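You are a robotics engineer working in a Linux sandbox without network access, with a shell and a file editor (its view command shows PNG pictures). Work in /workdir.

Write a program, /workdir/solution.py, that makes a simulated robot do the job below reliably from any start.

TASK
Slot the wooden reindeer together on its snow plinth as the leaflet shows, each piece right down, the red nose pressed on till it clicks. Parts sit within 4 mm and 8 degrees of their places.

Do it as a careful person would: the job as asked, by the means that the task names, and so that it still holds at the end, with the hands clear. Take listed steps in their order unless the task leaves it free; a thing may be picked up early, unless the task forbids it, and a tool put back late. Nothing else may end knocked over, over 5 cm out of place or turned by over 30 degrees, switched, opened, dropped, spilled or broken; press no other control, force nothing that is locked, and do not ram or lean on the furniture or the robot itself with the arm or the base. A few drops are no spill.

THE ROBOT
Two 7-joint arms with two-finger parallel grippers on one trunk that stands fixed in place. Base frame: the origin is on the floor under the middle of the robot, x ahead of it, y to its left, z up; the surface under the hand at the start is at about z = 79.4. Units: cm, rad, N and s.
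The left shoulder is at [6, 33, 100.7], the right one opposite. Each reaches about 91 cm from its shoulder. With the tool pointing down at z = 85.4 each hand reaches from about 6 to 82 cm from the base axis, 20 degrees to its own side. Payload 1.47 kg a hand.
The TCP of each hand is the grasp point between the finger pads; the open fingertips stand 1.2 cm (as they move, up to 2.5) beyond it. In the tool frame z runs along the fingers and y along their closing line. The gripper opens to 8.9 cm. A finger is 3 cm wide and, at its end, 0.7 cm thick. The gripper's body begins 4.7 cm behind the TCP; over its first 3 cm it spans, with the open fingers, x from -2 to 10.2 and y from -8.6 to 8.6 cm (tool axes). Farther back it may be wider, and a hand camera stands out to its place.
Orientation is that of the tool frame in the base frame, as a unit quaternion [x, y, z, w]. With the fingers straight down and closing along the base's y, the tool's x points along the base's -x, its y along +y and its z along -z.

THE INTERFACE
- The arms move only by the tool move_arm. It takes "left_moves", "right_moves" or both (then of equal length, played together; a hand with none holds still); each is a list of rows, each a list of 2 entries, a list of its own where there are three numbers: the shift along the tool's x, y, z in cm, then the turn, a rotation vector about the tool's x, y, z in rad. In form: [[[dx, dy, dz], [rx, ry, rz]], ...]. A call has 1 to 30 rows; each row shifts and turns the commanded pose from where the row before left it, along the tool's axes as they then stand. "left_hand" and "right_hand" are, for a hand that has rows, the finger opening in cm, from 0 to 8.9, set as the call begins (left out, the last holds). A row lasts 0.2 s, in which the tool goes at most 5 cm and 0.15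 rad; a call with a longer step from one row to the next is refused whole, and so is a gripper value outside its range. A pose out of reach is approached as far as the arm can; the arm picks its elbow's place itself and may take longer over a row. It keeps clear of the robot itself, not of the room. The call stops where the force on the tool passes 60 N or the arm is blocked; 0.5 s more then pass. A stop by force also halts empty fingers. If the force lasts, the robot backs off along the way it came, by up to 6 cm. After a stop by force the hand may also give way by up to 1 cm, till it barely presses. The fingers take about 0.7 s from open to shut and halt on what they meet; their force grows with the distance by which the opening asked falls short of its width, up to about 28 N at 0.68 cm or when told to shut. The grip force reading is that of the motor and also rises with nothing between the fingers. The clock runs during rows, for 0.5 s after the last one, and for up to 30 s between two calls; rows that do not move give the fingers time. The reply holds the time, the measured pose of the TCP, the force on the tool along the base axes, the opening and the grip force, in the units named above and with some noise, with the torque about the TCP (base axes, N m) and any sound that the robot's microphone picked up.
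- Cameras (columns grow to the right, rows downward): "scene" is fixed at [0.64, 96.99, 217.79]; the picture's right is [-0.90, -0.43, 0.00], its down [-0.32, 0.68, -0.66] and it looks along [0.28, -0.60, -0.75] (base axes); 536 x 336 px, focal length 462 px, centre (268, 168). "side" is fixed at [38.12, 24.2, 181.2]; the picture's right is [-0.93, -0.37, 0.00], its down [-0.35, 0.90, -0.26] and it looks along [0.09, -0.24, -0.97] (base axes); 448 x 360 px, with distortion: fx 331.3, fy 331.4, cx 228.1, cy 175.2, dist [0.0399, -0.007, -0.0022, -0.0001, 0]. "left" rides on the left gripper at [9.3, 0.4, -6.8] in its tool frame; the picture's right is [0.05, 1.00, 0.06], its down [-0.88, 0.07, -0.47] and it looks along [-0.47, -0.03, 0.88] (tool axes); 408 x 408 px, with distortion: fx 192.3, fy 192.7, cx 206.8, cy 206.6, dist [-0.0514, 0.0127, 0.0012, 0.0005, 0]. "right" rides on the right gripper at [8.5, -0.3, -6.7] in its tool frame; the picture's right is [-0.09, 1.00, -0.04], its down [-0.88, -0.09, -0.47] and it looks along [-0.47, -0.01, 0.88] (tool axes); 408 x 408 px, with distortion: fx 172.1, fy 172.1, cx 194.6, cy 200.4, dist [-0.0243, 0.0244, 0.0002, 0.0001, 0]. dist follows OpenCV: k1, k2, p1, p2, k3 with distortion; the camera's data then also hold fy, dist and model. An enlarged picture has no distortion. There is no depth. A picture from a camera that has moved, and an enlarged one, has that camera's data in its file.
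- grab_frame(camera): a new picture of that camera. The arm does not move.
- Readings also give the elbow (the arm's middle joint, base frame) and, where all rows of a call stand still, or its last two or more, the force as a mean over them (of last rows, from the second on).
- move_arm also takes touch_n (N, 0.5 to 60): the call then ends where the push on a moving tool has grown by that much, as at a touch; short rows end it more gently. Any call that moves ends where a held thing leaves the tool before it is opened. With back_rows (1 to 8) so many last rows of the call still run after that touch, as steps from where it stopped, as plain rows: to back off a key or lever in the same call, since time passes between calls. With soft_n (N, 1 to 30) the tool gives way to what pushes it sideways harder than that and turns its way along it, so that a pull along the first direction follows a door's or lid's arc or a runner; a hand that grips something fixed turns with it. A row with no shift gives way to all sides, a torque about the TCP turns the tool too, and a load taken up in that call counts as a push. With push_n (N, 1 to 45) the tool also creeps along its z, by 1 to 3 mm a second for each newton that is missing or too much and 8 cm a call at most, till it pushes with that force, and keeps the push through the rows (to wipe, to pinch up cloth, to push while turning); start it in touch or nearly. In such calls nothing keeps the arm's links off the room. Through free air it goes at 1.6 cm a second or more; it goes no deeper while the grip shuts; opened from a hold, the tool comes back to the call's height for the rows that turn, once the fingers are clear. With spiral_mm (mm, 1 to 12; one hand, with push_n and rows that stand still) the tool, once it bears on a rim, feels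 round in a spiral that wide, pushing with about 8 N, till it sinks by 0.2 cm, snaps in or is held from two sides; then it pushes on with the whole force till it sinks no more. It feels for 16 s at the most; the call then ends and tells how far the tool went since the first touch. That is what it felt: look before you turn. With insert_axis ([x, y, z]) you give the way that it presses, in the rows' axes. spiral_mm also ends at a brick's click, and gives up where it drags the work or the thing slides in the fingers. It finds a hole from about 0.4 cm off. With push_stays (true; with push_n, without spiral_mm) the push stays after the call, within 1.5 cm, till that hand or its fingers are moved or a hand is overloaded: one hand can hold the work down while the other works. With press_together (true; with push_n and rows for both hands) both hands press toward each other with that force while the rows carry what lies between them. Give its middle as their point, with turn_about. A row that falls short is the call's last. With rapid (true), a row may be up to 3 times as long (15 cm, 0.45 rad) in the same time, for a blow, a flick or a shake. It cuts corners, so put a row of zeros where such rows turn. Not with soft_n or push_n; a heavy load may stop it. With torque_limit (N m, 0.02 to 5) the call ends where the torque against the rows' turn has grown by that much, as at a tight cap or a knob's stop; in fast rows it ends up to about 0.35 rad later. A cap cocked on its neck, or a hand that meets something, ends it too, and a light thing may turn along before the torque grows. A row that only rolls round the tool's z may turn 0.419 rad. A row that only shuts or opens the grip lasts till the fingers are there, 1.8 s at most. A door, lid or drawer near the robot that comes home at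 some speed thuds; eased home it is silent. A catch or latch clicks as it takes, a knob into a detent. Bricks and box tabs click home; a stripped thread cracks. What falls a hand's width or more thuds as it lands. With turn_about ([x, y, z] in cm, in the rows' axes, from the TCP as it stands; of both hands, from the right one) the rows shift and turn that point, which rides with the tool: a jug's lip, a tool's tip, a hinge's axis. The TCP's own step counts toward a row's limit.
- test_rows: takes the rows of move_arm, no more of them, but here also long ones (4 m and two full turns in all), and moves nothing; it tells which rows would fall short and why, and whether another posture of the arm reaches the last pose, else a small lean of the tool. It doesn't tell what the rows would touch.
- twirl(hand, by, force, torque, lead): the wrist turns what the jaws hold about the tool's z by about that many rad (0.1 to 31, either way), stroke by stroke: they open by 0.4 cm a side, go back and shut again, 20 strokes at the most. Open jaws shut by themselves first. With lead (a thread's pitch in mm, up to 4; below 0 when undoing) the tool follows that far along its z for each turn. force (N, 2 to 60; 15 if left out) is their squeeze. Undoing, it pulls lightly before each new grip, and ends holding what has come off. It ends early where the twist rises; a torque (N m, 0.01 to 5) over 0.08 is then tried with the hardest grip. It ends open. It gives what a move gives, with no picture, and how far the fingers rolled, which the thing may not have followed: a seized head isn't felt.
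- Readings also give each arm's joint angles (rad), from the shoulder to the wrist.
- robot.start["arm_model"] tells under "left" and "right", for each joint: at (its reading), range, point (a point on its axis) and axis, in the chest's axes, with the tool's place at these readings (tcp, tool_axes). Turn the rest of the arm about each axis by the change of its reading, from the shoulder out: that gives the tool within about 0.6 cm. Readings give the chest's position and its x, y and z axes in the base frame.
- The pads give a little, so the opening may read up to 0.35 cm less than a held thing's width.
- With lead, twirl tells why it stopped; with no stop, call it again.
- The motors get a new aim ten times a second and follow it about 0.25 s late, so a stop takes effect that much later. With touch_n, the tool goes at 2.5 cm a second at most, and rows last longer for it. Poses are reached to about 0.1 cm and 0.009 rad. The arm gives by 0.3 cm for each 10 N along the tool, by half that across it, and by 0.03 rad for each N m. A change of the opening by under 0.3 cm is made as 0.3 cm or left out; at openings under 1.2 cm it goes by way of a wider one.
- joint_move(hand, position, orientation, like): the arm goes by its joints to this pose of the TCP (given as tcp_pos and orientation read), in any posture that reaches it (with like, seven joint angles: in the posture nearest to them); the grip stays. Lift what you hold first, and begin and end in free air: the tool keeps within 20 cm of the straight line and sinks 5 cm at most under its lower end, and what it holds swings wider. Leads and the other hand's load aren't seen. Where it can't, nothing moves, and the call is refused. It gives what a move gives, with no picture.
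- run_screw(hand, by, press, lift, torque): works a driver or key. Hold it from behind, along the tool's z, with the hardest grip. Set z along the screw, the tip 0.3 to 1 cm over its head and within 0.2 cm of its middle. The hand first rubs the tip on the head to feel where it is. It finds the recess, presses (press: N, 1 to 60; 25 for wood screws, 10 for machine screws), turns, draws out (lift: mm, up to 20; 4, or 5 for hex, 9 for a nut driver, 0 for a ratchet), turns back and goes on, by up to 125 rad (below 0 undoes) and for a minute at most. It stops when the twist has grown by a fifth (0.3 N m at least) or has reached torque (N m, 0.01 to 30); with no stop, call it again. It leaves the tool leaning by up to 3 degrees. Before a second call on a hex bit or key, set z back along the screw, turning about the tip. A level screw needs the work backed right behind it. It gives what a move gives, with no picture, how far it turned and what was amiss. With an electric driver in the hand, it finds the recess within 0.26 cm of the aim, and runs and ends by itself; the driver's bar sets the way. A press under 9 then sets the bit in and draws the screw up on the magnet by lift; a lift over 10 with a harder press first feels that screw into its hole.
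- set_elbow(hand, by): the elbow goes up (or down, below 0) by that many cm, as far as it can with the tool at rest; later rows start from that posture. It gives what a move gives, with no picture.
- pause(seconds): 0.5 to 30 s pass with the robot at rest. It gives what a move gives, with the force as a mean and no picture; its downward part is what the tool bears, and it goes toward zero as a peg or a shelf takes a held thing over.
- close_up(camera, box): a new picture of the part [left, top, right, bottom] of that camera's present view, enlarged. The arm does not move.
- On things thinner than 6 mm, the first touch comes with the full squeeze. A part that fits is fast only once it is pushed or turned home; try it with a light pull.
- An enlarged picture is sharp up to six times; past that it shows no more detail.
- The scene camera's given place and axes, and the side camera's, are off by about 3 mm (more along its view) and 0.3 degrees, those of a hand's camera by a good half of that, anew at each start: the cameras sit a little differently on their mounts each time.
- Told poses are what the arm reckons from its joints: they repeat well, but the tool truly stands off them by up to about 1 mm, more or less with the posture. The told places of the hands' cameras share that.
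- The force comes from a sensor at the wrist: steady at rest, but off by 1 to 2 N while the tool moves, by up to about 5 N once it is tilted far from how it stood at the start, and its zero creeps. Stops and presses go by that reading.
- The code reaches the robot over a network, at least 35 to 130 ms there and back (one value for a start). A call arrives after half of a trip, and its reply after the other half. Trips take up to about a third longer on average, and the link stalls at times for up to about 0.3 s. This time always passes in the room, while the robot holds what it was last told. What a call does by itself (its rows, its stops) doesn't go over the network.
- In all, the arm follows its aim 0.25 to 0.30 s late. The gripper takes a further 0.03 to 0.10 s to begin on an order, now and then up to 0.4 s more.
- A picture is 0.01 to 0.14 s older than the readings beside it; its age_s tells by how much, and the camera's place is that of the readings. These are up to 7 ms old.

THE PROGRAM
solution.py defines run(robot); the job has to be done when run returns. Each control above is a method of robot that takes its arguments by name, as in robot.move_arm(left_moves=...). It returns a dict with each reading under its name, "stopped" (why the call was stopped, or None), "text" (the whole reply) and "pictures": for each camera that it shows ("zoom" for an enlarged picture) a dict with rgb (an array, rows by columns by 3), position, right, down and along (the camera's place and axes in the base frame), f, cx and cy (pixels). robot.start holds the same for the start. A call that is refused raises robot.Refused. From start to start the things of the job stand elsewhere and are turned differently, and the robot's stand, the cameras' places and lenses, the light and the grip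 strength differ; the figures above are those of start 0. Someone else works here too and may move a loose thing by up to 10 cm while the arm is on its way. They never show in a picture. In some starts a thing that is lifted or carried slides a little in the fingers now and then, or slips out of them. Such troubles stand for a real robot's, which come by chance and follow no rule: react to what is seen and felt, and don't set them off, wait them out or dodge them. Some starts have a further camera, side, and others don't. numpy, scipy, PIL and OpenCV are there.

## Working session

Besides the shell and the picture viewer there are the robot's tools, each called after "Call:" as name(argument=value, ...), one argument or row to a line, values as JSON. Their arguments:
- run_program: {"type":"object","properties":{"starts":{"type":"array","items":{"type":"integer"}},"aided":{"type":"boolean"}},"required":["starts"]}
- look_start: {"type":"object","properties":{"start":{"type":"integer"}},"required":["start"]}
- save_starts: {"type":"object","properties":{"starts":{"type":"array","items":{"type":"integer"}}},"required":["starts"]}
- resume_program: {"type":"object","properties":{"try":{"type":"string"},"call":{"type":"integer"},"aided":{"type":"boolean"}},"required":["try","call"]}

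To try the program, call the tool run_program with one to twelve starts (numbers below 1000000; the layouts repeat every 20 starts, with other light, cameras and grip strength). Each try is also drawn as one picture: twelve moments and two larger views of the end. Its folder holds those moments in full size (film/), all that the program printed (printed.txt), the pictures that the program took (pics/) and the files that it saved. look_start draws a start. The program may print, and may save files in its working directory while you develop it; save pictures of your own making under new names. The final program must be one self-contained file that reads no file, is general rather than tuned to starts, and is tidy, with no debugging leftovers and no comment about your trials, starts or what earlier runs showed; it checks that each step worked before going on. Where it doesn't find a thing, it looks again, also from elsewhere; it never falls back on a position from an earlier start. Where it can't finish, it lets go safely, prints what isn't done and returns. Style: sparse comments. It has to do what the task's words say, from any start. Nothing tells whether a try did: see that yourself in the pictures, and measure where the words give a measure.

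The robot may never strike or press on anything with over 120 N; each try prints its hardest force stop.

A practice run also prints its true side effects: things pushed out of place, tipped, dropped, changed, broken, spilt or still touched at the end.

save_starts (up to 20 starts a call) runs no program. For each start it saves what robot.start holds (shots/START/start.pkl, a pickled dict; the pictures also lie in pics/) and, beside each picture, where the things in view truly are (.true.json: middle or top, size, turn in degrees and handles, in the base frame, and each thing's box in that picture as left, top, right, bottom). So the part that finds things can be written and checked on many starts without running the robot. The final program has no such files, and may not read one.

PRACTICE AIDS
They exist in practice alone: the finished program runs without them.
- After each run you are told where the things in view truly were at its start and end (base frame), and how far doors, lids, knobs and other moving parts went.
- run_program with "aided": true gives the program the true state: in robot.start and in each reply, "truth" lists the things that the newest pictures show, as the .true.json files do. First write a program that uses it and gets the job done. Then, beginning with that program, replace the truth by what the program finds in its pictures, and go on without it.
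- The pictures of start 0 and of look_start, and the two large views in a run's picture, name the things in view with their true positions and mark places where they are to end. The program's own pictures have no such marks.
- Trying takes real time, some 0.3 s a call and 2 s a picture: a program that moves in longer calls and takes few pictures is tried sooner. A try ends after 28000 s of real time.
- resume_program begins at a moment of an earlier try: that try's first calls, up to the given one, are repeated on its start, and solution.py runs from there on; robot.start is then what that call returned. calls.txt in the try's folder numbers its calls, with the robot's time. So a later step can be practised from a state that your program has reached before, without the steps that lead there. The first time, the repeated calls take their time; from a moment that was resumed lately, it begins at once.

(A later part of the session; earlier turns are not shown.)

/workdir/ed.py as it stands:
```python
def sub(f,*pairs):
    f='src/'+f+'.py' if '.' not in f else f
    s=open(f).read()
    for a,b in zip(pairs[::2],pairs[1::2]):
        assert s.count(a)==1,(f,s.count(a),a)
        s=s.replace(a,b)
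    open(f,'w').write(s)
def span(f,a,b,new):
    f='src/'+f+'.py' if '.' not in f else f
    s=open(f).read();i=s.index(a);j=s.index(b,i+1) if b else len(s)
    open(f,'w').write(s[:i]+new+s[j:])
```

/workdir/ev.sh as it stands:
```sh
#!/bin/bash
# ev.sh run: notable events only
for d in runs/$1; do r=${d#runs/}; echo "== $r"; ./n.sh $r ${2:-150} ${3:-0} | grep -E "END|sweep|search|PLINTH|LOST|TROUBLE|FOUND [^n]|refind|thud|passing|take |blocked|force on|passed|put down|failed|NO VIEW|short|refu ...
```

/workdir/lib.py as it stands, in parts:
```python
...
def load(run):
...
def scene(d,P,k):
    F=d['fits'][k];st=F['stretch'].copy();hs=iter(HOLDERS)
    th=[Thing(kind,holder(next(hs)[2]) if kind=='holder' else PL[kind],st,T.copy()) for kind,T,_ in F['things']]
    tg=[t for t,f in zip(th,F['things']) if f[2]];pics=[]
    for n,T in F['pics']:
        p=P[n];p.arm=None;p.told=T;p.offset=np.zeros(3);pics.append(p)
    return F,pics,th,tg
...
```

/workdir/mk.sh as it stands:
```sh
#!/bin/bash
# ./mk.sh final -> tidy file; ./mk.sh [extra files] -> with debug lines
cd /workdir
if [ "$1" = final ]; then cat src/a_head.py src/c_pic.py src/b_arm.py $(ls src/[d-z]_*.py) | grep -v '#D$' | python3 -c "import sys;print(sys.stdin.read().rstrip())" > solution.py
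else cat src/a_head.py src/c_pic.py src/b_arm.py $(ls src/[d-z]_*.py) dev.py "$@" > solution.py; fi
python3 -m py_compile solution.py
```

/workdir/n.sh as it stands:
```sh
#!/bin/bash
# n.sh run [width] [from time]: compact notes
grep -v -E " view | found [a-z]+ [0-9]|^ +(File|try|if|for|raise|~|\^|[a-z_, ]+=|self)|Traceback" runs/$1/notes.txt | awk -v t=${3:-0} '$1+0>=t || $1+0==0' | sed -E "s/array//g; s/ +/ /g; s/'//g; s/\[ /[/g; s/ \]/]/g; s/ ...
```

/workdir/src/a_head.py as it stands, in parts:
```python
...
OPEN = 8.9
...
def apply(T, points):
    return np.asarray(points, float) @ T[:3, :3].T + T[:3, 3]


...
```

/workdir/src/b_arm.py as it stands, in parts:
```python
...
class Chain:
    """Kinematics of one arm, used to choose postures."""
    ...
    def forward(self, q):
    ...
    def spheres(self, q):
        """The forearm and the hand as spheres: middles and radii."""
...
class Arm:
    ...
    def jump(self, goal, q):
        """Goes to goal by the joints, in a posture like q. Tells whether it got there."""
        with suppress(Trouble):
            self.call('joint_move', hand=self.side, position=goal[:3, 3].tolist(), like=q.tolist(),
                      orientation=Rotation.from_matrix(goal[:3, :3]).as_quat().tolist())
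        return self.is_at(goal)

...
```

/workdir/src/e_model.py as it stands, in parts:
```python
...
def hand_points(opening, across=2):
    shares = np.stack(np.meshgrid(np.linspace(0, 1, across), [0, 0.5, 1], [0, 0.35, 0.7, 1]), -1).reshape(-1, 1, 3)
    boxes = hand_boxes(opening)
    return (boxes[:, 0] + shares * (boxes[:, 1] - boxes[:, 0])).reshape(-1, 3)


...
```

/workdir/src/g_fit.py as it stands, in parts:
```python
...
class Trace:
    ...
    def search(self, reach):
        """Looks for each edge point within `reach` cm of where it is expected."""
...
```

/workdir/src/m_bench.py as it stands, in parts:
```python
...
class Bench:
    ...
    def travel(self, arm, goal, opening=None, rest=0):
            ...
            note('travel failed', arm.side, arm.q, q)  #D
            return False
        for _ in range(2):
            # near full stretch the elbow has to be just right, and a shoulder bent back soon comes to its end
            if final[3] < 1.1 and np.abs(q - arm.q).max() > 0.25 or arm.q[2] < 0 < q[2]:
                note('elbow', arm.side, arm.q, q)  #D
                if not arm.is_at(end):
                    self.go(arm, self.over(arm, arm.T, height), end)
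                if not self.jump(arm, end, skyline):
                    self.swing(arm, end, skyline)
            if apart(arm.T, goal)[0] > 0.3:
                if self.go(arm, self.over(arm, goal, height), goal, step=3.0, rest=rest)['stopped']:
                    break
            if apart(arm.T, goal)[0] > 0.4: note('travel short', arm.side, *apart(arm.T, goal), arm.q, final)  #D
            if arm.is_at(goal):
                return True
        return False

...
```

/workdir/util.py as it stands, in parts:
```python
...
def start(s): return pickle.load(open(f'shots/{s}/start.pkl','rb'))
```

```bash
cd /workdir && for r in 327 328 329; do echo == $r; ./n.sh 067_start$r 130 | grep -E "carry|HIGH|PLINTH|elbow|refind"; done
```

```text
== 327
 35.1 elbow left [1.03 -.41 -1.08 2.38 -.26 .92 -3.06] [-1.78 .85 1.87 2.33 -.75 1.14 -2.68]
 51.5 elbow right [1.22 -.66 -1.2 2.95 -.29 .06 -3.07] [-1.41 .11 1.26 2.63 -1.84 -.57 -1.54]
 111.8 carry legs [18 18 18 18 18 18 18 18 18 18 18 18 21 11]
 147.3 carry legs [12 12 12 12 12 12 13 13 13 13 13 13 15 11]
 188.8 carry body [16 16 19 20 20 20 20 20 20 20 20 20 21 21]
 244.8 carry nose [9 10 11 11 16 17 18 22 23 23 23 23 24 23]
 329.1 carry rib [12 13 16 19 19 19 19 19 22 22 23 25 26 19]
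 339.9 elbow left [.06 1.2 1.56 .95 -1.08 1.88 -2.23] [.28 .8 .65 1.02 -.32 1.59 -2.5]
 396.9 carry rib [10 10 10 10 10 10 10 13 18 19 19 19 20 19]
 454.0 carry saddle [7 7 7 7 7 8 9 19 19 20 20 20 21 19]
 496.1 carry tail [13 13 13 15 16 19 20 20 20 20 20 20 21 19]
 546.3 carry ears [12 12 12 12 14 15 16 23 24 24 24 24 25 24]
 590.6 carry antlers [16 16 17 19 26 27 27 27 27 27 27 28 29 27]
 640.7 elbow right [.65 -1.31 -1.09 3.1 .07 .38 -2.88] [-2.68 .11 2.1 2.79 -1.77 -1.12 -1.17]
== 328
 91.0 elbow right [1.37 -.94 -1.29 2.62 -1.1 .28 -3.05] [-1.96 .1 1.82 2.32 -1.94 -.63 -1.9]
 114.4 carry legs [13 13 13 13 13 13 13 13 13 13 13 13 16 11]
 163.0 carry legs [13 13 13 13 13 13 13 13 13 13 13 13 16 11]
 167.3 elbow left [-.04 .8 1.14 1. -.73 1.64 -2.31] [.09 .66 .79 1.03 -.46 1.55 -2.41]
 202.5 carry body [15 17 19 22 22 22 22 22 22 22 22 22 23 22]
 263.2 carry nose [4 4 6 10 11 18 19 20 24 24 24 24 25 25]
 350.6 carry rib [10 10 10 10 17 19 20 20 20 21 21 26 28 20]
 410.2 carry rib [11 11 11 11 11 11 11 11 18 20 20 20 21 20]
 422.0 elbow left [-.04 1.02 1.63 .97 -1.16 1.86 -2.14] [.13 .65 .81 1.02 -.46 1.57 -2.36]
 472.9 carry saddle [8 8 8 8 8 10 12 20 20 21 21 21 22 21]
 522.3 carry tail [14 14 14 14 14 17 20 21 21 21 21 21 22 20]
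 572.7 carry ears [10 12 13 13 16 17 17 19 24 26 26 26 27 26]
 583.9 elbow right [-.29 .95 1.8 .99 -1.11 2.06 -2.24] [-.19 .54 1. 1.03 -.46 1.77 -2.49]
 587.2 carry ears [26 26 26 27 27 27 27 28 28 28 28 29 30 24]
 627.7 carry antlers [14 21 23 24 25 29 29 29 29 29 29 30 31 29]
 660.5 elbow right [-.17 .13 -.05 1.59 -2.16 -1.23 -.77] [-2.1 .63 2.31 2.2 .36 .74 2.82]
 665.5 PLINTH MOVED 252 right joint_move [-.5 -.5 .]
== 329
 26.9 elbow left [.36 -.49 -.29 2.22 -.08 1.28 -3.05] [-2.13 .7 2.41 2.2 -.43 1.38 -2.73]
 108.2 carry legs [19 19 19 19 19 19 19 19 19 19 19 19 22 11]
 151.4 carry legs [13 13 13 14 15 15 15 15 15 15 15 15 16 11]
 197.1 carry body [15 15 17 20 21 21 21 21 21 21 21 21 22 22]
 197.1 HIGH WAY
 273.0 carry nose [9 11 11 12 12 12 12 22 24 24 24 24 25 24]
 279.1 elbow right [-.6 1.35 1.79 1.04 -.65 1.48 -1.18] [-.37 .76 .68 1.05 .47 1.42 -1.68]
 366.9 carry rib [10 10 10 10 16 19 20 20 20 20 20 26 27 20]
 430.1 carry rib [10 10 10 10 10 11 12 16 19 19 19 19 21 20]
 434.8 elbow left [-2.25 -.7 2.43 1.04 .44 1.51 -2.6] [.08 .7 .74 1.04 -.45 1.51 -2.2]
 476.4 carry saddle [7 7 7 7 8 9 9 15 20 21 21 21 22 20]
 486.1 elbow left [-.09 1.06 1.56 .99 -1.18 1.72 -1.94] [.1 .69 .75 1.05 -.47 1.44 -2.16]
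 532.8 carry tail [13 13 15 15 15 17 20 21 21 21 21 21 22 20]
 544.9 elbow right [.02 1. 1.46 1.04 -1.23 1.53 -2.32] [.23 .69 .75 1.08 -.61 1.25 -2.49]
 588.1 carry ears [12 12 13 14 14 16 16 25 25 25 25 25 26 25]
 633.4 carry antlers [9 13 16 17 19 28 28 29 29 29 29 29 30 28]
 657.6 elbow left [1.74 -.51 -1.23 2.42 .31 -.04 -3.02] [-.58 .15 .7 2.05 -1.8 -.56 -.83]
```

```bash
cd /workdir && export OMP_NUM_THREADS=1 && cat t4.py | head -30; cat > t29.py <<'E'
from t4 import *
run=sys.argv[1];d,P=load(run);k=int(sys.argv[2])
C=d['calls']
for c in C[k-3:k+2]: print(c['t'],c['side'],c['control'],c['T'][:3,3],c['T'][:3,2],c['q'],c['force'])
st=pickle.load(open('shots/0/start.pkl','rb'));ch=Chain(st,C[k]['side'])
F,pics,th,tg=scene(d,P,max(i for i,F in enumerate(d['fits']) if F['t']<C[k]['t']))
cloud=np.vstack([t.cloud() for t in th if t.kind!='holder'])
q0=C[k-1]['q'] if C[k-1]['side']==C[k]['side'] else C[k-1]['oq']
for q in np.linspace(q0,C[k]['q'],13):
    T=ch.forward(q)[0];m,r=ch.spheres(q)
    print(T[:3,3].round(0),T[:3,2].round(1),cdist(apply(T,hand_points(OPEN)),cloud).min().round(1),(cdist(m[:8],cloud).min()-5.5).round(1))
print(cloud.min(0),cloud.max(0))
E
python3 t29.py 067_start328 252
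```

```text
from lib import *
import lib
def off(p): return ''
lib.off=off
class FakeRobot:
    def __init__(s,n): s.start=start(n)
def rebuild(run,k,n=None):
    n=int(run.split('start')[1])%20 if n is None else n
    d,P=load(run);F,pics,th,tg=scene(d,P,k)
    b=Builder(FakeRobot(n));b.stretch[:]=F['stretch']
    F0=d['fits'][0];lv=lambda T:pose(T[:3,3],pointing(UP,T[:3,0]));b.board.T=lv(F0['things'][0][1]);b.plinth.T=lv(th[0].T)
    b.holders=[Thing('holder',t.plate,b.stretch,t.T) for t in th if t.kind=='holder']
    for t in th[10:]:
        p=next(p for p in b.parts if p.kind==t.kind and p.T is None);p.T=t.T
    b.truth=F['truth']
    return b,pics
def prebuild(b,n):
    for step in STEPS[len(b.built):n]:
        part=next(p for p in b.loose if p.kind==step.kind);part.T=b.seat(step);b.tick_off(step,part,part.T)
654.5 right move_arm [ 61.68 -13.69 123.5 ] [ 0.333  0.032 -0.942] [-0.133  0.332  0.735  1.014 -0.363  1.555  0.496] [ 0.  -0.4 -0.2]
659.5 right joint_move [ 52.73 -21.51 123.51] [ 0.419  0.706 -0.571] [-0.152  0.19  -0.058  1.292 -2.211 -1.356 -0.557] [-0.3 -0.1  0.4]
660.5 right move_arm [ 52.64 -21.45 116.9 ] [ 0.416  0.705 -0.575] [-0.173  0.133 -0.051  1.595 -2.159 -1.23  -0.77 ] [-0.6  0.   0.2]
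665.5 right joint_move [ 52.77 -21.47 116.86] [ 0.42   0.704 -0.573] [-2.087  0.641  2.302  2.204  0.337  0.735  2.836] [-0.1 -0.2  0.5]
667.4 right move_arm [ 52.71 -21.51 110.85] [ 0.416  0.704 -0.575] [-2.047  0.658  2.224  2.339  0.365  0.611  2.738] [-0.4 -0.2  0.6]
[ 53. -21. 117.] [ 0.4  0.7 -0.6] 9.0 27.1
[ 58. -19. 118.] [ 0.5  0.7 -0.4] 6.7 23.9
[ 62. -19. 119.] [ 0.7  0.7 -0.3] 5.7 21.4
[ 67. -21. 120.] [ 0.8  0.6 -0.2] 5.6 19.9
[ 70. -24. 121.] [ 0.9  0.5 -0.1] 7.7 19.4
[ 72. -27. 120.] [ 0.9  0.4 -0.2] 10.4 19.6
[ 73. -30. 118.] [ 0.9  0.3 -0.2] 14.4 20.5
[ 73. -33. 116.] [ 0.9  0.2 -0.4] 16.0 21.8
[ 71. -33. 115.] [ 0.8  0.2 -0.5] 15.6 23.1
[ 68. -32. 114.] [ 0.8  0.3 -0.6] 12.1 24.0
[ 64. -29. 114.] [ 0.7  0.4 -0.6] 9.4 25.4
[ 59. -26. 115.] [ 0.6  0.6 -0.6] 7.9 26.4
[ 53. -21. 117.] [ 0.4  0.7 -0.6] 8.9 27.0
[ 54.475 -18.818  84.392] [ 66.832   6.798 112.065]
```

```bash
cd /workdir && python3 - <<'E'
from ed import *
sub('m_bench','''                if not self.jump(arm, end, skyline):
''','''                if np.abs(q - arm.q).max() > 1.3 or not self.jump(arm, end, skyline):
''')
E
grep -n "jump(" src/*.py; python3 - <<'E'
import glob,re
import numpy as np
D=[]
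for f in sorted(glob.glob('/workdir/runs/0[4-6]*/notes.txt')):
    for l in open(f):
        m=re.search(r'elbow \w+ \[(.*?)\] \[(.*?)\]',l)
        if m: D.append(np.abs(np.array(m[1].split(),float)-np.array(m[2].split(),float)).max())
        if 'PLINTH' in l and 'joint_move' in l: print(f[14:27],l.strip())
print(np.histogram(D,[0,.5,1,1.3,1.6,2,3,7])[0])
E
./mk.sh
```

```text
src/b_arm.py:161:    def jump(self, goal, q):
src/m_bench.py:160:    def jump(self, arm, goal, skyline):
src/m_bench.py:170:        there = arm.jump(goal, q)
src/m_bench.py:183:            if self.jump(arm, down[1], skyline):
src/m_bench.py:247:                if np.abs(q - arm.q).max() > 1.3 or not self.jump(arm, end, skyline):
src/n_scout.py:12:                    arm.jump(T, q)
067_start328/ 665.5    PLINTH MOVED 252 right joint_move [-0.5 -0.5  0. ]
[71 41  5  0  4 71 33]
```

Call:
run_program(
  starts=[470,471,472,473,474,475,476,477,478,479],
  aided=true,
)

```text
start 470: the program ran to its end; ended at 680 s after 448 calls; force stops 0; side effects: none; picture: runs/068_start470/film.png
truly, at the start (base frame, cm): pair of legs middle [55.7, 19.8, 79.4], turned 31.0 degrees; pair of legs middle [55.5, 11.0, 79.4], turned 3.0 degrees; reindeer rib middle [46.6, 20.4, 76.7], turned 90.0 degrees; reindeer rib middle [44.4, 9.9, 76.7], turned 98.0 degrees; red saddle middle [37.6, 14.7, 76.9], turned 90.0 degrees; white tail middle [36.7, -25.0, 76.6], turned 90.0 degrees; pair of ears middle [38.3, -38.1, 75.6], turned 83.0 degrees; pair of antlers middle [43.4, -32.3, 78.4], turned 93.0 degrees; reindeer body middle [55.6, -32.9, 79.4], turned -90.0 degrees; red nose middle [37.5, -19.0, 74.8], turned -90.0 degrees; snow plinth middle [50.4, -8.9, 74.8], turned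 -90.0 degrees; reindeer board middle [46.2, -9.9, 74.2], turned -90.0 degrees; reindeer leaflet middle [77.5, -9.7, 86.1], turned -94.0 degrees
truly, at the end (base frame, cm): pair of legs middle [50.5, -4.0, 80.0], turned 0.0 degrees; pair of legs middle [50.4, -13.9, 80.0], turned 0.0 degrees; reindeer rib middle [50.5, -6.5, 84.8], turned 180.0 degrees; reindeer rib middle [50.4, -11.4, 84.8], turned 180.0 degrees; red saddle middle [50.4, -9.0, 85.0], turned 180.0 degrees; white tail middle [50.5, -2.1, 86.6], turned -1.0 degrees; pair of ears middle [50.4, -15.7, 91.8], turned 0.0 degrees; pair of antlers middle [50.4, -17.9, 94.4], turned 179.0 degrees; reindeer body middle [50.4, -11.7, 87.1], turned -90.0 degrees; red nose middle [50.4, -21.7, 92.1], turned -91.0 degrees; reindeer board middle [46.2, -9.9, 74.2], turned -90.0 degrees; snow plinth middle [50.5, -8.9, 74.8], turned -90.0 degrees; brass candle cup middle [56.7, -65.3, 75.6], turned -136.0 degrees
Trying again: the saddle slipped out of the fingers.
The reindeer is built.

start 471: the program ran to its end; ended at 674 s after 422 calls; force stops 0; side effects: none; picture: runs/068_start471/film.png
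truly, at the start (base frame, cm): pair of legs middle [49.7, 26.4, 80.4], turned 163.0 degrees; pair of legs middle [51.9, 13.3, 80.4], turned -138.0 degrees; reindeer rib middle [41.9, 23.4, 77.7], turned 97.0 degrees; reindeer rib middle [45.1, 11.5, 77.7], turned 105.0 degrees; red saddle middle [32.4, 18.0, 78.0], turned 103.0 degrees; white tail middle [38.0, -20.1, 77.6], turned 97.0 degrees; pair of ears middle [40.6, -30.3, 76.7], turned 105.0 degrees; pair of antlers middle [45.9, -27.6, 79.4], turned 97.0 degrees; reindeer body middle [54.5, -24.0, 80.3], turned -86.0 degrees; red nose middle [34.8, -15.4, 75.9], turned 178.0 degrees; snow plinth middle [48.9, -3.5, 75.9], turned -83.0 degrees; reindeer board middle [45.0, -4.9, 75.3], turned -83.0 degrees; reindeer leaflet middle [77.2, -2.5, 86.7], turned -95.0 degrees
truly, at the end (base frame, cm): pair of legs middle [48.4, 1.1, 80.9], turned -173.0 degrees; pair of legs middle [49.5, -8.1, 80.9], turned -173.0 degrees; reindeer rib middle [48.6, -1.2, 85.5], turned -172.0 degrees; reindeer rib middle [49.3, -5.8, 85.5], turned -173.0 degrees; red saddle middle [49.0, -3.5, 85.8], turned -172.0 degrees; white tail middle [48.1, 2.8, 87.3], turned -172.0 degrees; pair of ears middle [49.7, -9.8, 92.3], turned -172.0 degrees; pair of antlers middle [50.0, -11.8, 94.8], turned 7.0 degrees; reindeer body middle [49.3, -6.1, 87.8], turned -83.0 degrees; red nose middle [50.5, -15.4, 92.6], turned 178.0 degrees; brass candle cup middle [64.2, -53.5, 76.6], turned -34.0 degrees; reindeer board middle [45.0, -4.9, 75.3], turned -83.0 degrees; snow plinth middle [48.9, -3.5, 75.9], turned -83.0 degrees
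The reindeer is built.

start 472: the program ran to its end; ended at 814 s after 545 calls; force stops 0; side effects: none; picture: runs/068_start472/film.png
truly, at the start (base frame, cm): pair of legs middle [58.2, 13.1, 86.5], turned -167.0 degrees; pair of legs middle [57.2, 3.6, 86.5], turned 21.0 degrees; reindeer rib middle [49.4, 16.1, 83.5], turned 81.0 degrees; reindeer rib middle [45.0, 4.8, 83.5], turned 75.0 degrees; red saddle middle [37.0, 11.4, 83.8], turned 71.0 degrees; white tail middle [29.0, -30.3, 83.4], turned 86.0 degrees; pair of ears middle [31.0, -42.9, 82.4], turned 76.0 degrees; pair of antlers middle [37.2, -38.8, 85.4], turned 91.0 degrees; reindeer body middle [50.0, -41.6, 86.4], turned -99.0 degrees; red nose middle [26.3, -33.7, 81.5], turned -22.0 degrees; snow plinth middle [48.5, -15.5, 81.5], turned -99.0 degrees; reindeer board middle [43.9, -15.7, 80.9], turned -99.0 degrees
truly, at the end (base frame, cm): pair of legs middle [49.4, -10.3, 87.0], turned 171.0 degrees; pair of legs middle [47.7, -20.6, 87.0], turned -9.0 degrees; reindeer rib middle [49.0, -12.9, 92.2], turned -9.0 degrees; reindeer rib middle [48.2, -18.1, 92.2], turned 171.0 degrees; red saddle middle [48.6, -15.5, 92.5], turned -9.0 degrees; white tail middle [49.7, -8.3, 94.1], turned 171.0 degrees; pair of ears middle [47.5, -22.6, 99.8], turned -9.0 degrees; pair of antlers middle [47.1, -24.8, 102.6], turned 171.0 degrees; reindeer body middle [48.1, -18.4, 94.7], turned -99.0 degrees; red nose middle [46.4, -28.9, 100.1], turned -67.0 degrees; reindeer board middle [43.9, -15.8, 80.9], turned -99.0 degrees; snow plinth middle [48.6, -15.5, 81.5], turned -99.0 degrees
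Trying again: the hind legs did not go in.
The reindeer is built.

start 473: the program ran to its end; ended at 675 s after 438 calls; force stops 0; side effects: none; picture: runs/068_start473/film.png
truly, at the start (base frame, cm): pair of legs middle [61.2, 28.0, 82.9], turned -176.0 degrees; pair of legs middle [62.1, 19.2, 82.9], turned -153.0 degrees; reindeer rib middle [53.5, 29.1, 79.9], turned 96.0 degrees; reindeer rib middle [53.1, 17.2, 79.9], turned 96.0 degrees; red saddle middle [43.2, 22.1, 80.2], turned 96.0 degrees; white tail middle [46.4, -19.2, 79.8], turned 96.0 degrees; pair of ears middle [45.4, -33.5, 78.7], turned 101.0 degrees; pair of antlers middle [54.4, -25.3, 81.8], turned 109.0 degrees; reindeer body middle [66.8, -25.4, 82.8], turned -84.0 degrees; red nose middle [48.5, -3.8, 77.9], turned 6.0 degrees; reindeer board middle [54.6, -2.5, 77.2], turned -84.0 degrees; snow plinth middle [58.9, -1.1, 77.9], turned -84.0 degrees
truly, at the end (base frame, cm): pair of legs middle [58.5, 4.1, 83.5], turned -174.0 degrees; pair of legs middle [59.5, -6.1, 83.5], turned -174.0 degrees; reindeer rib middle [58.8, 1.5, 88.7], turned -174.0 degrees; reindeer rib middle [59.3, -3.6, 88.7], turned -174.0 degrees; red saddle middle [59.0, -1.1, 89.0], turned 6.0 degrees; white tail middle [58.3, 6.0, 90.7], turned -173.0 degrees; pair of ears middle [59.7, -8.0, 96.4], turned -174.0 degrees; pair of antlers middle [60.0, -10.3, 99.3], turned -174.0 degrees; reindeer body middle [59.3, -4.0, 91.3], turned -84.0 degrees; red nose middle [60.4, -14.3, 96.8], turned 6.0 degrees
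The reindeer is built.

start 474: the program ran to its end; ended at 783 s after 500 calls; force stops 0; side effects: none; picture: runs/068_start474/film.png
truly, at the start (base frame, cm): pair of legs middle [72.4, 28.9, 87.2], turned 15.0 degrees; pair of legs middle [70.5, 17.1, 87.2], turned -171.0 degrees; reindeer rib middle [62.7, 31.5, 84.2], turned 83.0 degrees; reindeer rib middle [61.3, 19.4, 84.2], turned 83.0 degrees; red saddle middle [52.4, 26.6, 84.5], turned 83.0 degrees; white tail middle [46.4, -15.9, 84.1], turned 83.0 degrees; pair of ears middle [47.7, -29.6, 83.1], turned 77.0 degrees; pair of antlers middle [55.1, -25.1, 86.1], turned 83.0 degrees; reindeer body middle [65.7, -26.7, 87.1], turned -97.0 degrees; red nose middle [41.3, -10.1, 81.4], turned -59.0 degrees; reindeer board middle [58.5, -0.9, 81.6], turned -97.0 degrees; snow plinth middle [63.2, -0.4, 82.3], turned -97.0 degrees
truly, at the end (base frame, cm): pair of legs middle [64.0, 4.9, 87.8], turned -6.0 degrees; pair of legs middle [62.8, -5.6, 87.8], turned 174.0 degrees; reindeer rib middle [63.6, 2.3, 92.9], turned -6.0 degrees; reindeer rib middle [63.1, -3.0, 92.9], turned 174.0 degrees; red saddle middle [63.3, -0.4, 93.1], turned -6.0 degrees; white tail middle [64.2, 6.9, 94.8], turned -6.0 degrees; pair of ears middle [62.5, -7.6, 100.4], turned -7.0 degrees; pair of antlers middle [62.3, -9.9, 103.2], turned 174.0 degrees; reindeer body middle [63.0, -3.4, 95.4], turned -96.0 degrees; red nose middle [61.8, -14.1, 100.7], turned 31.0 degrees
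Trying again: the rib slipped out of the fingers.
The reindeer is built.

start 475: the program ran to its end; ended at 602 s after 406 calls; force stops 0; side effects: none; picture: runs/068_start475/film.png
truly, at the start (base frame, cm): pair of legs middle [64.1, 28.7, 82.1], turned -167.0 degrees; pair of legs middle [63.2, 15.7, 82.1], turned -91.0 degrees; reindeer rib middle [51.5, 27.7, 79.1], turned 79.0 degrees; reindeer rib middle [52.1, 15.6, 79.1], turned 86.0 degrees; red saddle middle [45.9, 21.6, 79.4], turned 90.0 degrees; white tail middle [42.5, -19.7, 79.0], turned 89.0 degrees; pair of ears middle [40.6, -33.1, 78.0], turned 86.0 degrees; pair of antlers middle [50.3, -28.7, 81.0], turned 86.0 degrees; reindeer body middle [60.6, -27.7, 82.1], turned -92.0 degrees; red nose middle [48.5, -18.5, 77.1], turned -163.0 degrees; reindeer board middle [52.8, -4.0, 76.5], turned -91.0 degrees; snow plinth middle [57.3, -3.1, 77.1], turned -91.0 degrees; reindeer leaflet middle [79.6, -4.8, 89.2], turned -92.0 degrees
truly, at the end (base frame, cm): pair of legs middle [57.4, 2.1, 82.7], turned 179.0 degrees; pair of legs middle [57.2, -8.3, 82.7], turned -1.0 degrees; reindeer rib middle [57.4, -0.5, 87.9], turned -1.0 degrees; reindeer rib middle [57.3, -5.7, 87.9], turned -1.0 degrees; red saddle middle [57.3, -3.1, 88.2], turned 179.0 degrees; white tail middle [57.4, 4.0, 89.8], turned -1.0 degrees; pair of ears middle [57.2, -10.2, 95.5], turned -1.0 degrees; pair of antlers middle [57.2, -12.5, 98.3], turned -1.0 degrees; reindeer body middle [57.3, -6.0, 90.4], turned -91.0 degrees; red nose middle [57.1, -16.6, 95.8], turned -148.0 degrees; brass candle cup middle [64.8, -58.3, 77.9], turned -73.0 degrees
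The reindeer is built.

start 476: the program ran to its end; ended at 670 s after 451 calls; force stops 0; side effects: none; picture: runs/068_start476/film.png
truly, at the start (base frame, cm): pair of legs middle [68.4, 24.3, 83.3], turned -11.0 degrees; pair of legs middle [65.7, 12.7, 83.3], turned -146.0 degrees; reindeer rib middle [57.1, 27.6, 80.1], turned 73.0 degrees; reindeer rib middle [56.0, 14.7, 80.1], turned 78.0 degrees; red saddle middle [49.2, 21.7, 80.4], turned 77.0 degrees; white tail middle [37.6, -19.6, 80.0], turned 78.0 degrees; pair of ears middle [34.6, -33.9, 78.9], turned 78.0 degrees; pair of antlers middle [45.5, -29.8, 82.1], turned 78.0 degrees; reindeer body middle [54.7, -32.0, 83.2], turned -101.0 degrees; red nose middle [43.6, -4.3, 78.0], turned 49.0 degrees; reindeer board middle [51.2, -5.5, 77.3], turned -102.0 degrees; snow plinth middle [56.0, -5.5, 78.0], turned -102.0 degrees
truly, at the end (base frame, cm): pair of legs middle [57.2, -0.2, 83.9], turned -12.0 degrees; pair of legs middle [55.0, -10.8, 83.9], turned 168.0 degrees; reindeer rib middle [56.7, -2.9, 89.4], turned -11.0 degrees; reindeer rib middle [55.5, -8.2, 89.4], turned 168.0 degrees; red saddle middle [56.1, -5.6, 89.7], turned -11.0 degrees; white tail middle [57.6, 1.8, 91.5], turned 168.0 degrees; pair of ears middle [54.6, -12.8, 97.6], turned 168.0 degrees; pair of antlers middle [54.1, -15.1, 100.6], turned -12.0 degrees; reindeer body middle [55.5, -8.5, 92.1], turned -102.0 degrees; red nose middle [53.2, -19.3, 97.9], turned 50.0 degrees; brass candle cup middle [59.9, -58.2, 78.7], turned -87.0 degrees; brass candle cup middle [56.2, -64.7, 78.7], turned -65.0 degrees; reindeer board middle [51.2, -5.5, 77.3], turned -102.0 degrees; snow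 plinth middle [56.1, -5.5, 78.0], turned -102.0 degrees
The reindeer is built.

start 477: the program ran to its end; ended at 961 s after 627 calls; force stops 0; side effects: none; picture: runs/068_start477/film.png
truly, at the start (base frame, cm): pair of legs middle [80.1, 32.5, 85.4], turned 12.0 degrees; pair of legs middle [78.0, 22.5, 85.4], turned 163.0 degrees; reindeer rib middle [70.3, 35.4, 82.3], turned 76.0 degrees; reindeer rib middle [67.4, 23.3, 82.3], turned 76.0 degrees; red saddle middle [59.3, 31.6, 82.6], turned 76.0 degrees; white tail middle [48.1, -10.3, 82.2], turned 76.0 degrees; pair of ears middle [43.2, -23.3, 81.1], turned 86.0 degrees; pair of antlers middle [55.7, -20.7, 84.3], turned 76.0 degrees; reindeer body middle [68.5, -22.9, 85.3], turned -105.0 degrees; red nose middle [50.6, -2.9, 80.2], turned -159.0 degrees; reindeer board middle [62.0, 3.3, 79.6], turned -104.0 degrees; snow plinth middle [66.8, 3.2, 80.2], turned -104.0 degrees
truly, at the end (base frame, cm): pair of legs middle [68.0, 8.5, 86.0], turned -13.0 degrees; pair of legs middle [65.5, -2.0, 86.0], turned 166.0 degrees; reindeer rib middle [67.4, 5.8, 91.3], turned 167.0 degrees; reindeer rib middle [66.1, 0.6, 91.3], turned 167.0 degrees; red saddle middle [66.8, 3.2, 91.6], turned -14.0 degrees; white tail middle [68.5, 10.4, 93.3], turned 167.0 degrees; pair of ears middle [65.0, -3.9, 99.1], turned 166.0 degrees; pair of antlers middle [64.5, -6.2, 102.0], turned 166.0 degrees; reindeer body middle [66.0, 0.3, 93.9], turned -104.0 degrees; red nose middle [63.5, -10.4, 99.5], turned -130.0 degrees; brass candle cup middle [61.5, -50.5, 80.9], turned -84.0 degrees; brass candle cup middle [61.1, -61.5, 80.9], turned -64.0 degrees
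Trying again: the nose slipped out of the fingers.
Trying again: the saddle slipped out of the fingers.
The reindeer is built.

start 478: the program ran to its end; ended at 663 s after 420 calls; force stops 0; side effects: none; picture: runs/068_start478/film.png
truly, at the start (base frame, cm): pair of legs middle [68.7, 22.8, 76.8], turned 1.0 degrees; pair of legs middle [65.6, 11.3, 76.8], turned -175.0 degrees; reindeer rib middle [61.2, 23.3, 74.0], turned 77.0 degrees; reindeer rib middle [57.1, 12.4, 74.0], turned 77.0 degrees; red saddle middle [49.8, 19.9, 74.3], turned 77.0 degrees; white tail middle [39.9, -18.2, 73.9], turned 77.0 degrees; pair of ears middle [36.9, -31.0, 73.0], turned 77.0 degrees; pair of antlers middle [46.8, -27.5, 75.8], turned 77.0 degrees; reindeer body middle [56.3, -30.1, 76.8], turned -103.0 degrees; red nose middle [43.2, -11.3, 72.2], turned 76.0 degrees; snow plinth middle [56.7, -5.8, 72.2], turned -103.0 degrees; reindeer leaflet middle [78.7, -16.6, 83.1], turned -100.0 degrees; reindeer board middle [52.4, -5.7, 71.6], turned -103.0 degrees; beeswax candle middle [66.4, -54.1, 75.7], turned -150.0 degrees; brass candle cup middle [52.0, -55.7, 72.8], turned -126.0 degrees; brass candle cup middle [60.6, -56.2, 72.8], turned -77.0 degrees
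truly, at the end (base frame, cm): pair of legs middle [57.9, -1.1, 77.4], turned -13.0 degrees; pair of legs middle [55.7, -10.6, 77.4], turned 167.0 degrees; reindeer rib middle [57.3, -3.5, 82.2], turned 167.0 degrees; reindeer rib middle [56.2, -8.3, 82.2], turned -13.0 degrees; red saddle middle [56.7, -5.9, 82.5], turned 167.0 degrees; white tail middle [58.3, 0.7, 84.0], turned -13.0 degrees; pair of ears middle [55.2, -12.3, 89.3], turned -13.0 degrees; pair of antlers middle [54.8, -14.4, 91.9], turned -13.0 degrees; reindeer body middle [56.1, -8.6, 84.6], turned -103.0 degrees; red nose middle [53.9, -18.2, 89.6], turned 79.0 degrees; brass candle cup middle [52.0, -55.7, 72.8], turned -126.0 degrees; brass candle cup middle [53.0, -62.7, 72.8], turned -101.0 degrees; brass candle cup middle [60.6, -56.2, 72.8], turned -77.0 degrees; beeswax candle middle [66.4, -54.1, 75.7], turned -150.0 degrees; reindeer board middle [52.4, -5.7, 71.6], turned -103.0 degrees; snow plinth middle [56.7, -5.9, 72.2], turned -103.0 degrees
The reindeer is built.

start 479: the program ran to its end; ended at 669 s after 418 calls; force stops 0; side effects: none; picture: runs/068_start479/film.png
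truly, at the start (base frame, cm): pair of legs middle [61.5, 34.5, 82.2], turned -9.0 degrees; pair of legs middle [64.1, 21.1, 82.2], turned 6.0 degrees; reindeer rib middle [52.6, 30.6, 79.2], turned 100.0 degrees; reindeer rib middle [52.6, 19.1, 79.2], turned 109.0 degrees; red saddle middle [44.6, 23.3, 79.5], turned 100.0 degrees; white tail middle [50.5, -16.5, 79.1], turned 100.0 degrees; pair of ears middle [51.5, -30.7, 78.1], turned 99.0 degrees; pair of antlers middle [59.0, -22.8, 81.2], turned 96.0 degrees; reindeer body middle [70.8, -21.0, 82.2], turned -80.0 degrees; red nose middle [56.1, -11.7, 77.2], turned 133.0 degrees; reindeer board middle [57.4, 0.3, 76.5], turned -80.0 degrees; snow plinth middle [61.4, 2.0, 77.2], turned -80.0 degrees
truly, at the end (base frame, cm): pair of legs middle [60.5, 6.8, 82.8], turned 10.0 degrees; pair of legs middle [62.3, -3.0, 82.8], turned 10.0 degrees; reindeer rib middle [61.0, 4.3, 88.1], turned -170.0 degrees; reindeer rib middle [61.9, -0.6, 88.1], turned -169.0 degrees; red saddle middle [61.4, 1.9, 88.4], turned 10.0 degrees; white tail middle [60.2, 8.7, 90.1], turned -170.0 degrees; pair of ears middle [62.7, -4.8, 95.9], turned -169.0 degrees; pair of antlers middle [63.1, -6.9, 98.7], turned 10.0 degrees; reindeer body middle [61.9, -0.9, 90.7], turned -80.0 degrees; red nose middle [63.8, -10.8, 96.2], turned 134.0 degrees
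The reindeer is built.
```

```bash
cd /workdir && python3 t28.py '068*' | grep '(' ; grep -c "HIGH WAY" runs/068*/notes.txt | tr '\n' ' '; echo; ./ev.sh '068*' 110 | grep -v -E "search|END|FOUND|thud|take |passing"; ./n.sh 068_start472 125 | sed -n '/pick legs/,/pick body/p' | grep -E "pick|down |TROUBLE|SEATED|touch"
```

```text
rib *(-15,-1)15:21
saddle *(-22,-12)7:2 *(-19,-10)7:8
nose *(12,-7)20:3
runs/068_start470/notes.txt:0 runs/068_start471/notes.txt:0 runs/068_start472/notes.txt:0 runs/068_start473/notes.txt:0 runs/068_start474/notes.txt:0 runs/068_start475/notes.txt:0 runs/068_start476/notes.txt:0 runs/068_start477/notes.txt:0 runs/068_start478/notes.txt:0 runs/068_start479/notes.txt:0 
== 068_start470
 444.6 LOST saddle slipped out of the fingers [-21.62 -11.63 7.04]
 444.6 TROUBLE the saddle slipped out of the fingers
== 068_start471
== 068_start472
 148.2 travel failed right [-1.85 1.49 2.75 2.41 -.56 1.91 -2.63] [-2.44 .74 2.44 2.71 -2.8 -.34 -.8]
 228.1 TROUBLE the hind legs did not go in
 228.1 put down legs [-. . 1.] [.02 0  -1.]
 619.6 NO VIEW right
== 068_start473
== 068_start474
 422.9 LOST rib slipped out of the fingers [-15.32 -1.21 14.76]
 422.9 TROUBLE the rib slipped out of the fingers
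 645.5 refused it found no way there; nothing moved
 696.5 refused it found no way there; nothing moved
== 068_start475
 429.7 sweep left -3.73 [-.01 1.12 1.57 .99 -1.19 1.78 -2.14] [.2 .73 .71 1.05 -.46 1.47 -2.36]
== 068_start476
 289.1 refind .82 [-.04 -.06 0 . 0 .12] #37
== 068_start477
 281.7 LOST nose slipped out of the fingers [11.64 -7.21 20.16]
 281.7 TROUBLE the nose slipped out of the fingers
 281.7 put down nose [-. . 1.] [. . -1.]
 351.9 roll None None
 364.8 put down nose [. -. 1.] [. . -1.]
 402.3 roll right [56.33 8.21 80.38]
 681.5 LOST saddle slipped out of the fingers [-19.22 -9.72 7.48]
 681.5 TROUBLE the saddle slipped out of the fingers
 795.9 NO VIEW right
 919.8 refused it found no way there; nothing moved
== 068_start478
== 068_start479
 101.5 pick legs left faces .32 tip [. 0 7.95] [. -1. .] [. 0 -1.] z [0 0 -1.]
 129.1 ! left move_arm [.1 -.6 .4] row 7 left hand: touch
 129.1 down [.09 .09 .] [.07 .04 .09 -.04 .21 .13]
 132.3 SEATED front legs .02 .05 .56
 155.4 pick legs left faces .32 tip [. 0 7.95] [. 1. .] [. 0 -1.] z [. 0 -1.]
 177.1 ! left move_arm [. -.8 .9] row 3 left hand: touch
 177.1 down [.02 1.34 .] [-.01 .01 1.34 -.04 -.13 -.09]
 183.9 ! left move_arm [-.2 -.5 .6] row 3 left hand: touch
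 183.9 down [.02 1.36 .] [-.02 0 1.36 .16 -.03 -.04]
 190.9 ! left move_arm [. -.8 .8] row 3 left hand: touch
 190.9 down [.1 1.33 .] [.01 .09 1.33 -.21 .03 .04]
 197.8 ! left move_arm [. -.4 .5] row 3 left hand: touch
 197.8 down [.14 1.27 .] [.09 -.11 1.27 .1 .26 .04]
 204.9 ! left move_arm [. -.7 .] row 3 left hand: touch
 204.9 down [.05 1.27 .02] [.03 -.04 1.27 .09 .23 .93]
 212.8 ! left move_arm [.1 -.9 .5] row 3 left hand: touch
 212.8 down [.04 1.28 .02] [.03 .02 1.28 -.26 -.01 -1.29]
 219.7 ! left move_arm [.2 -.5 .3] row 3 left hand: touch
 219.7 down [.15 1.29 .] [.09 .13 1.29 .21 -.05 .17]
 226.7 ! left move_arm [-.1 -.5 .7] row 3 left hand: touch
 226.7 down [.16 1.29 .01] [.02 -.15 1.29 .21 .09 .17]
 228.1 TROUBLE the hind legs did not go in
 228.1 put down legs [-. . 1.] [.02 0  -1.]
 238.9 ! left move_arm [.2 -.6 -.1] row 12 left hand: touch
 254.7 SEATED front legs .05 .1 .4
 279.5 pick legs right faces .32 tip [. 0 7.95] [. 1. .] [. 0 -1.] z [0 0 -1.]
 301.1 ! right move_arm [-.1 .3 .4] row 7 right hand: touch
 301.1 down [.05 .08 .] [.04 .02 .08 -.13 -.02 -.02]
 304.4 SEATED hind legs .07 .11 .66
 307.2 pick body right faces .64 tip [2.67 0 3.11] [. 1. .] [. 0 -1.] z [0 0 -1.]
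```

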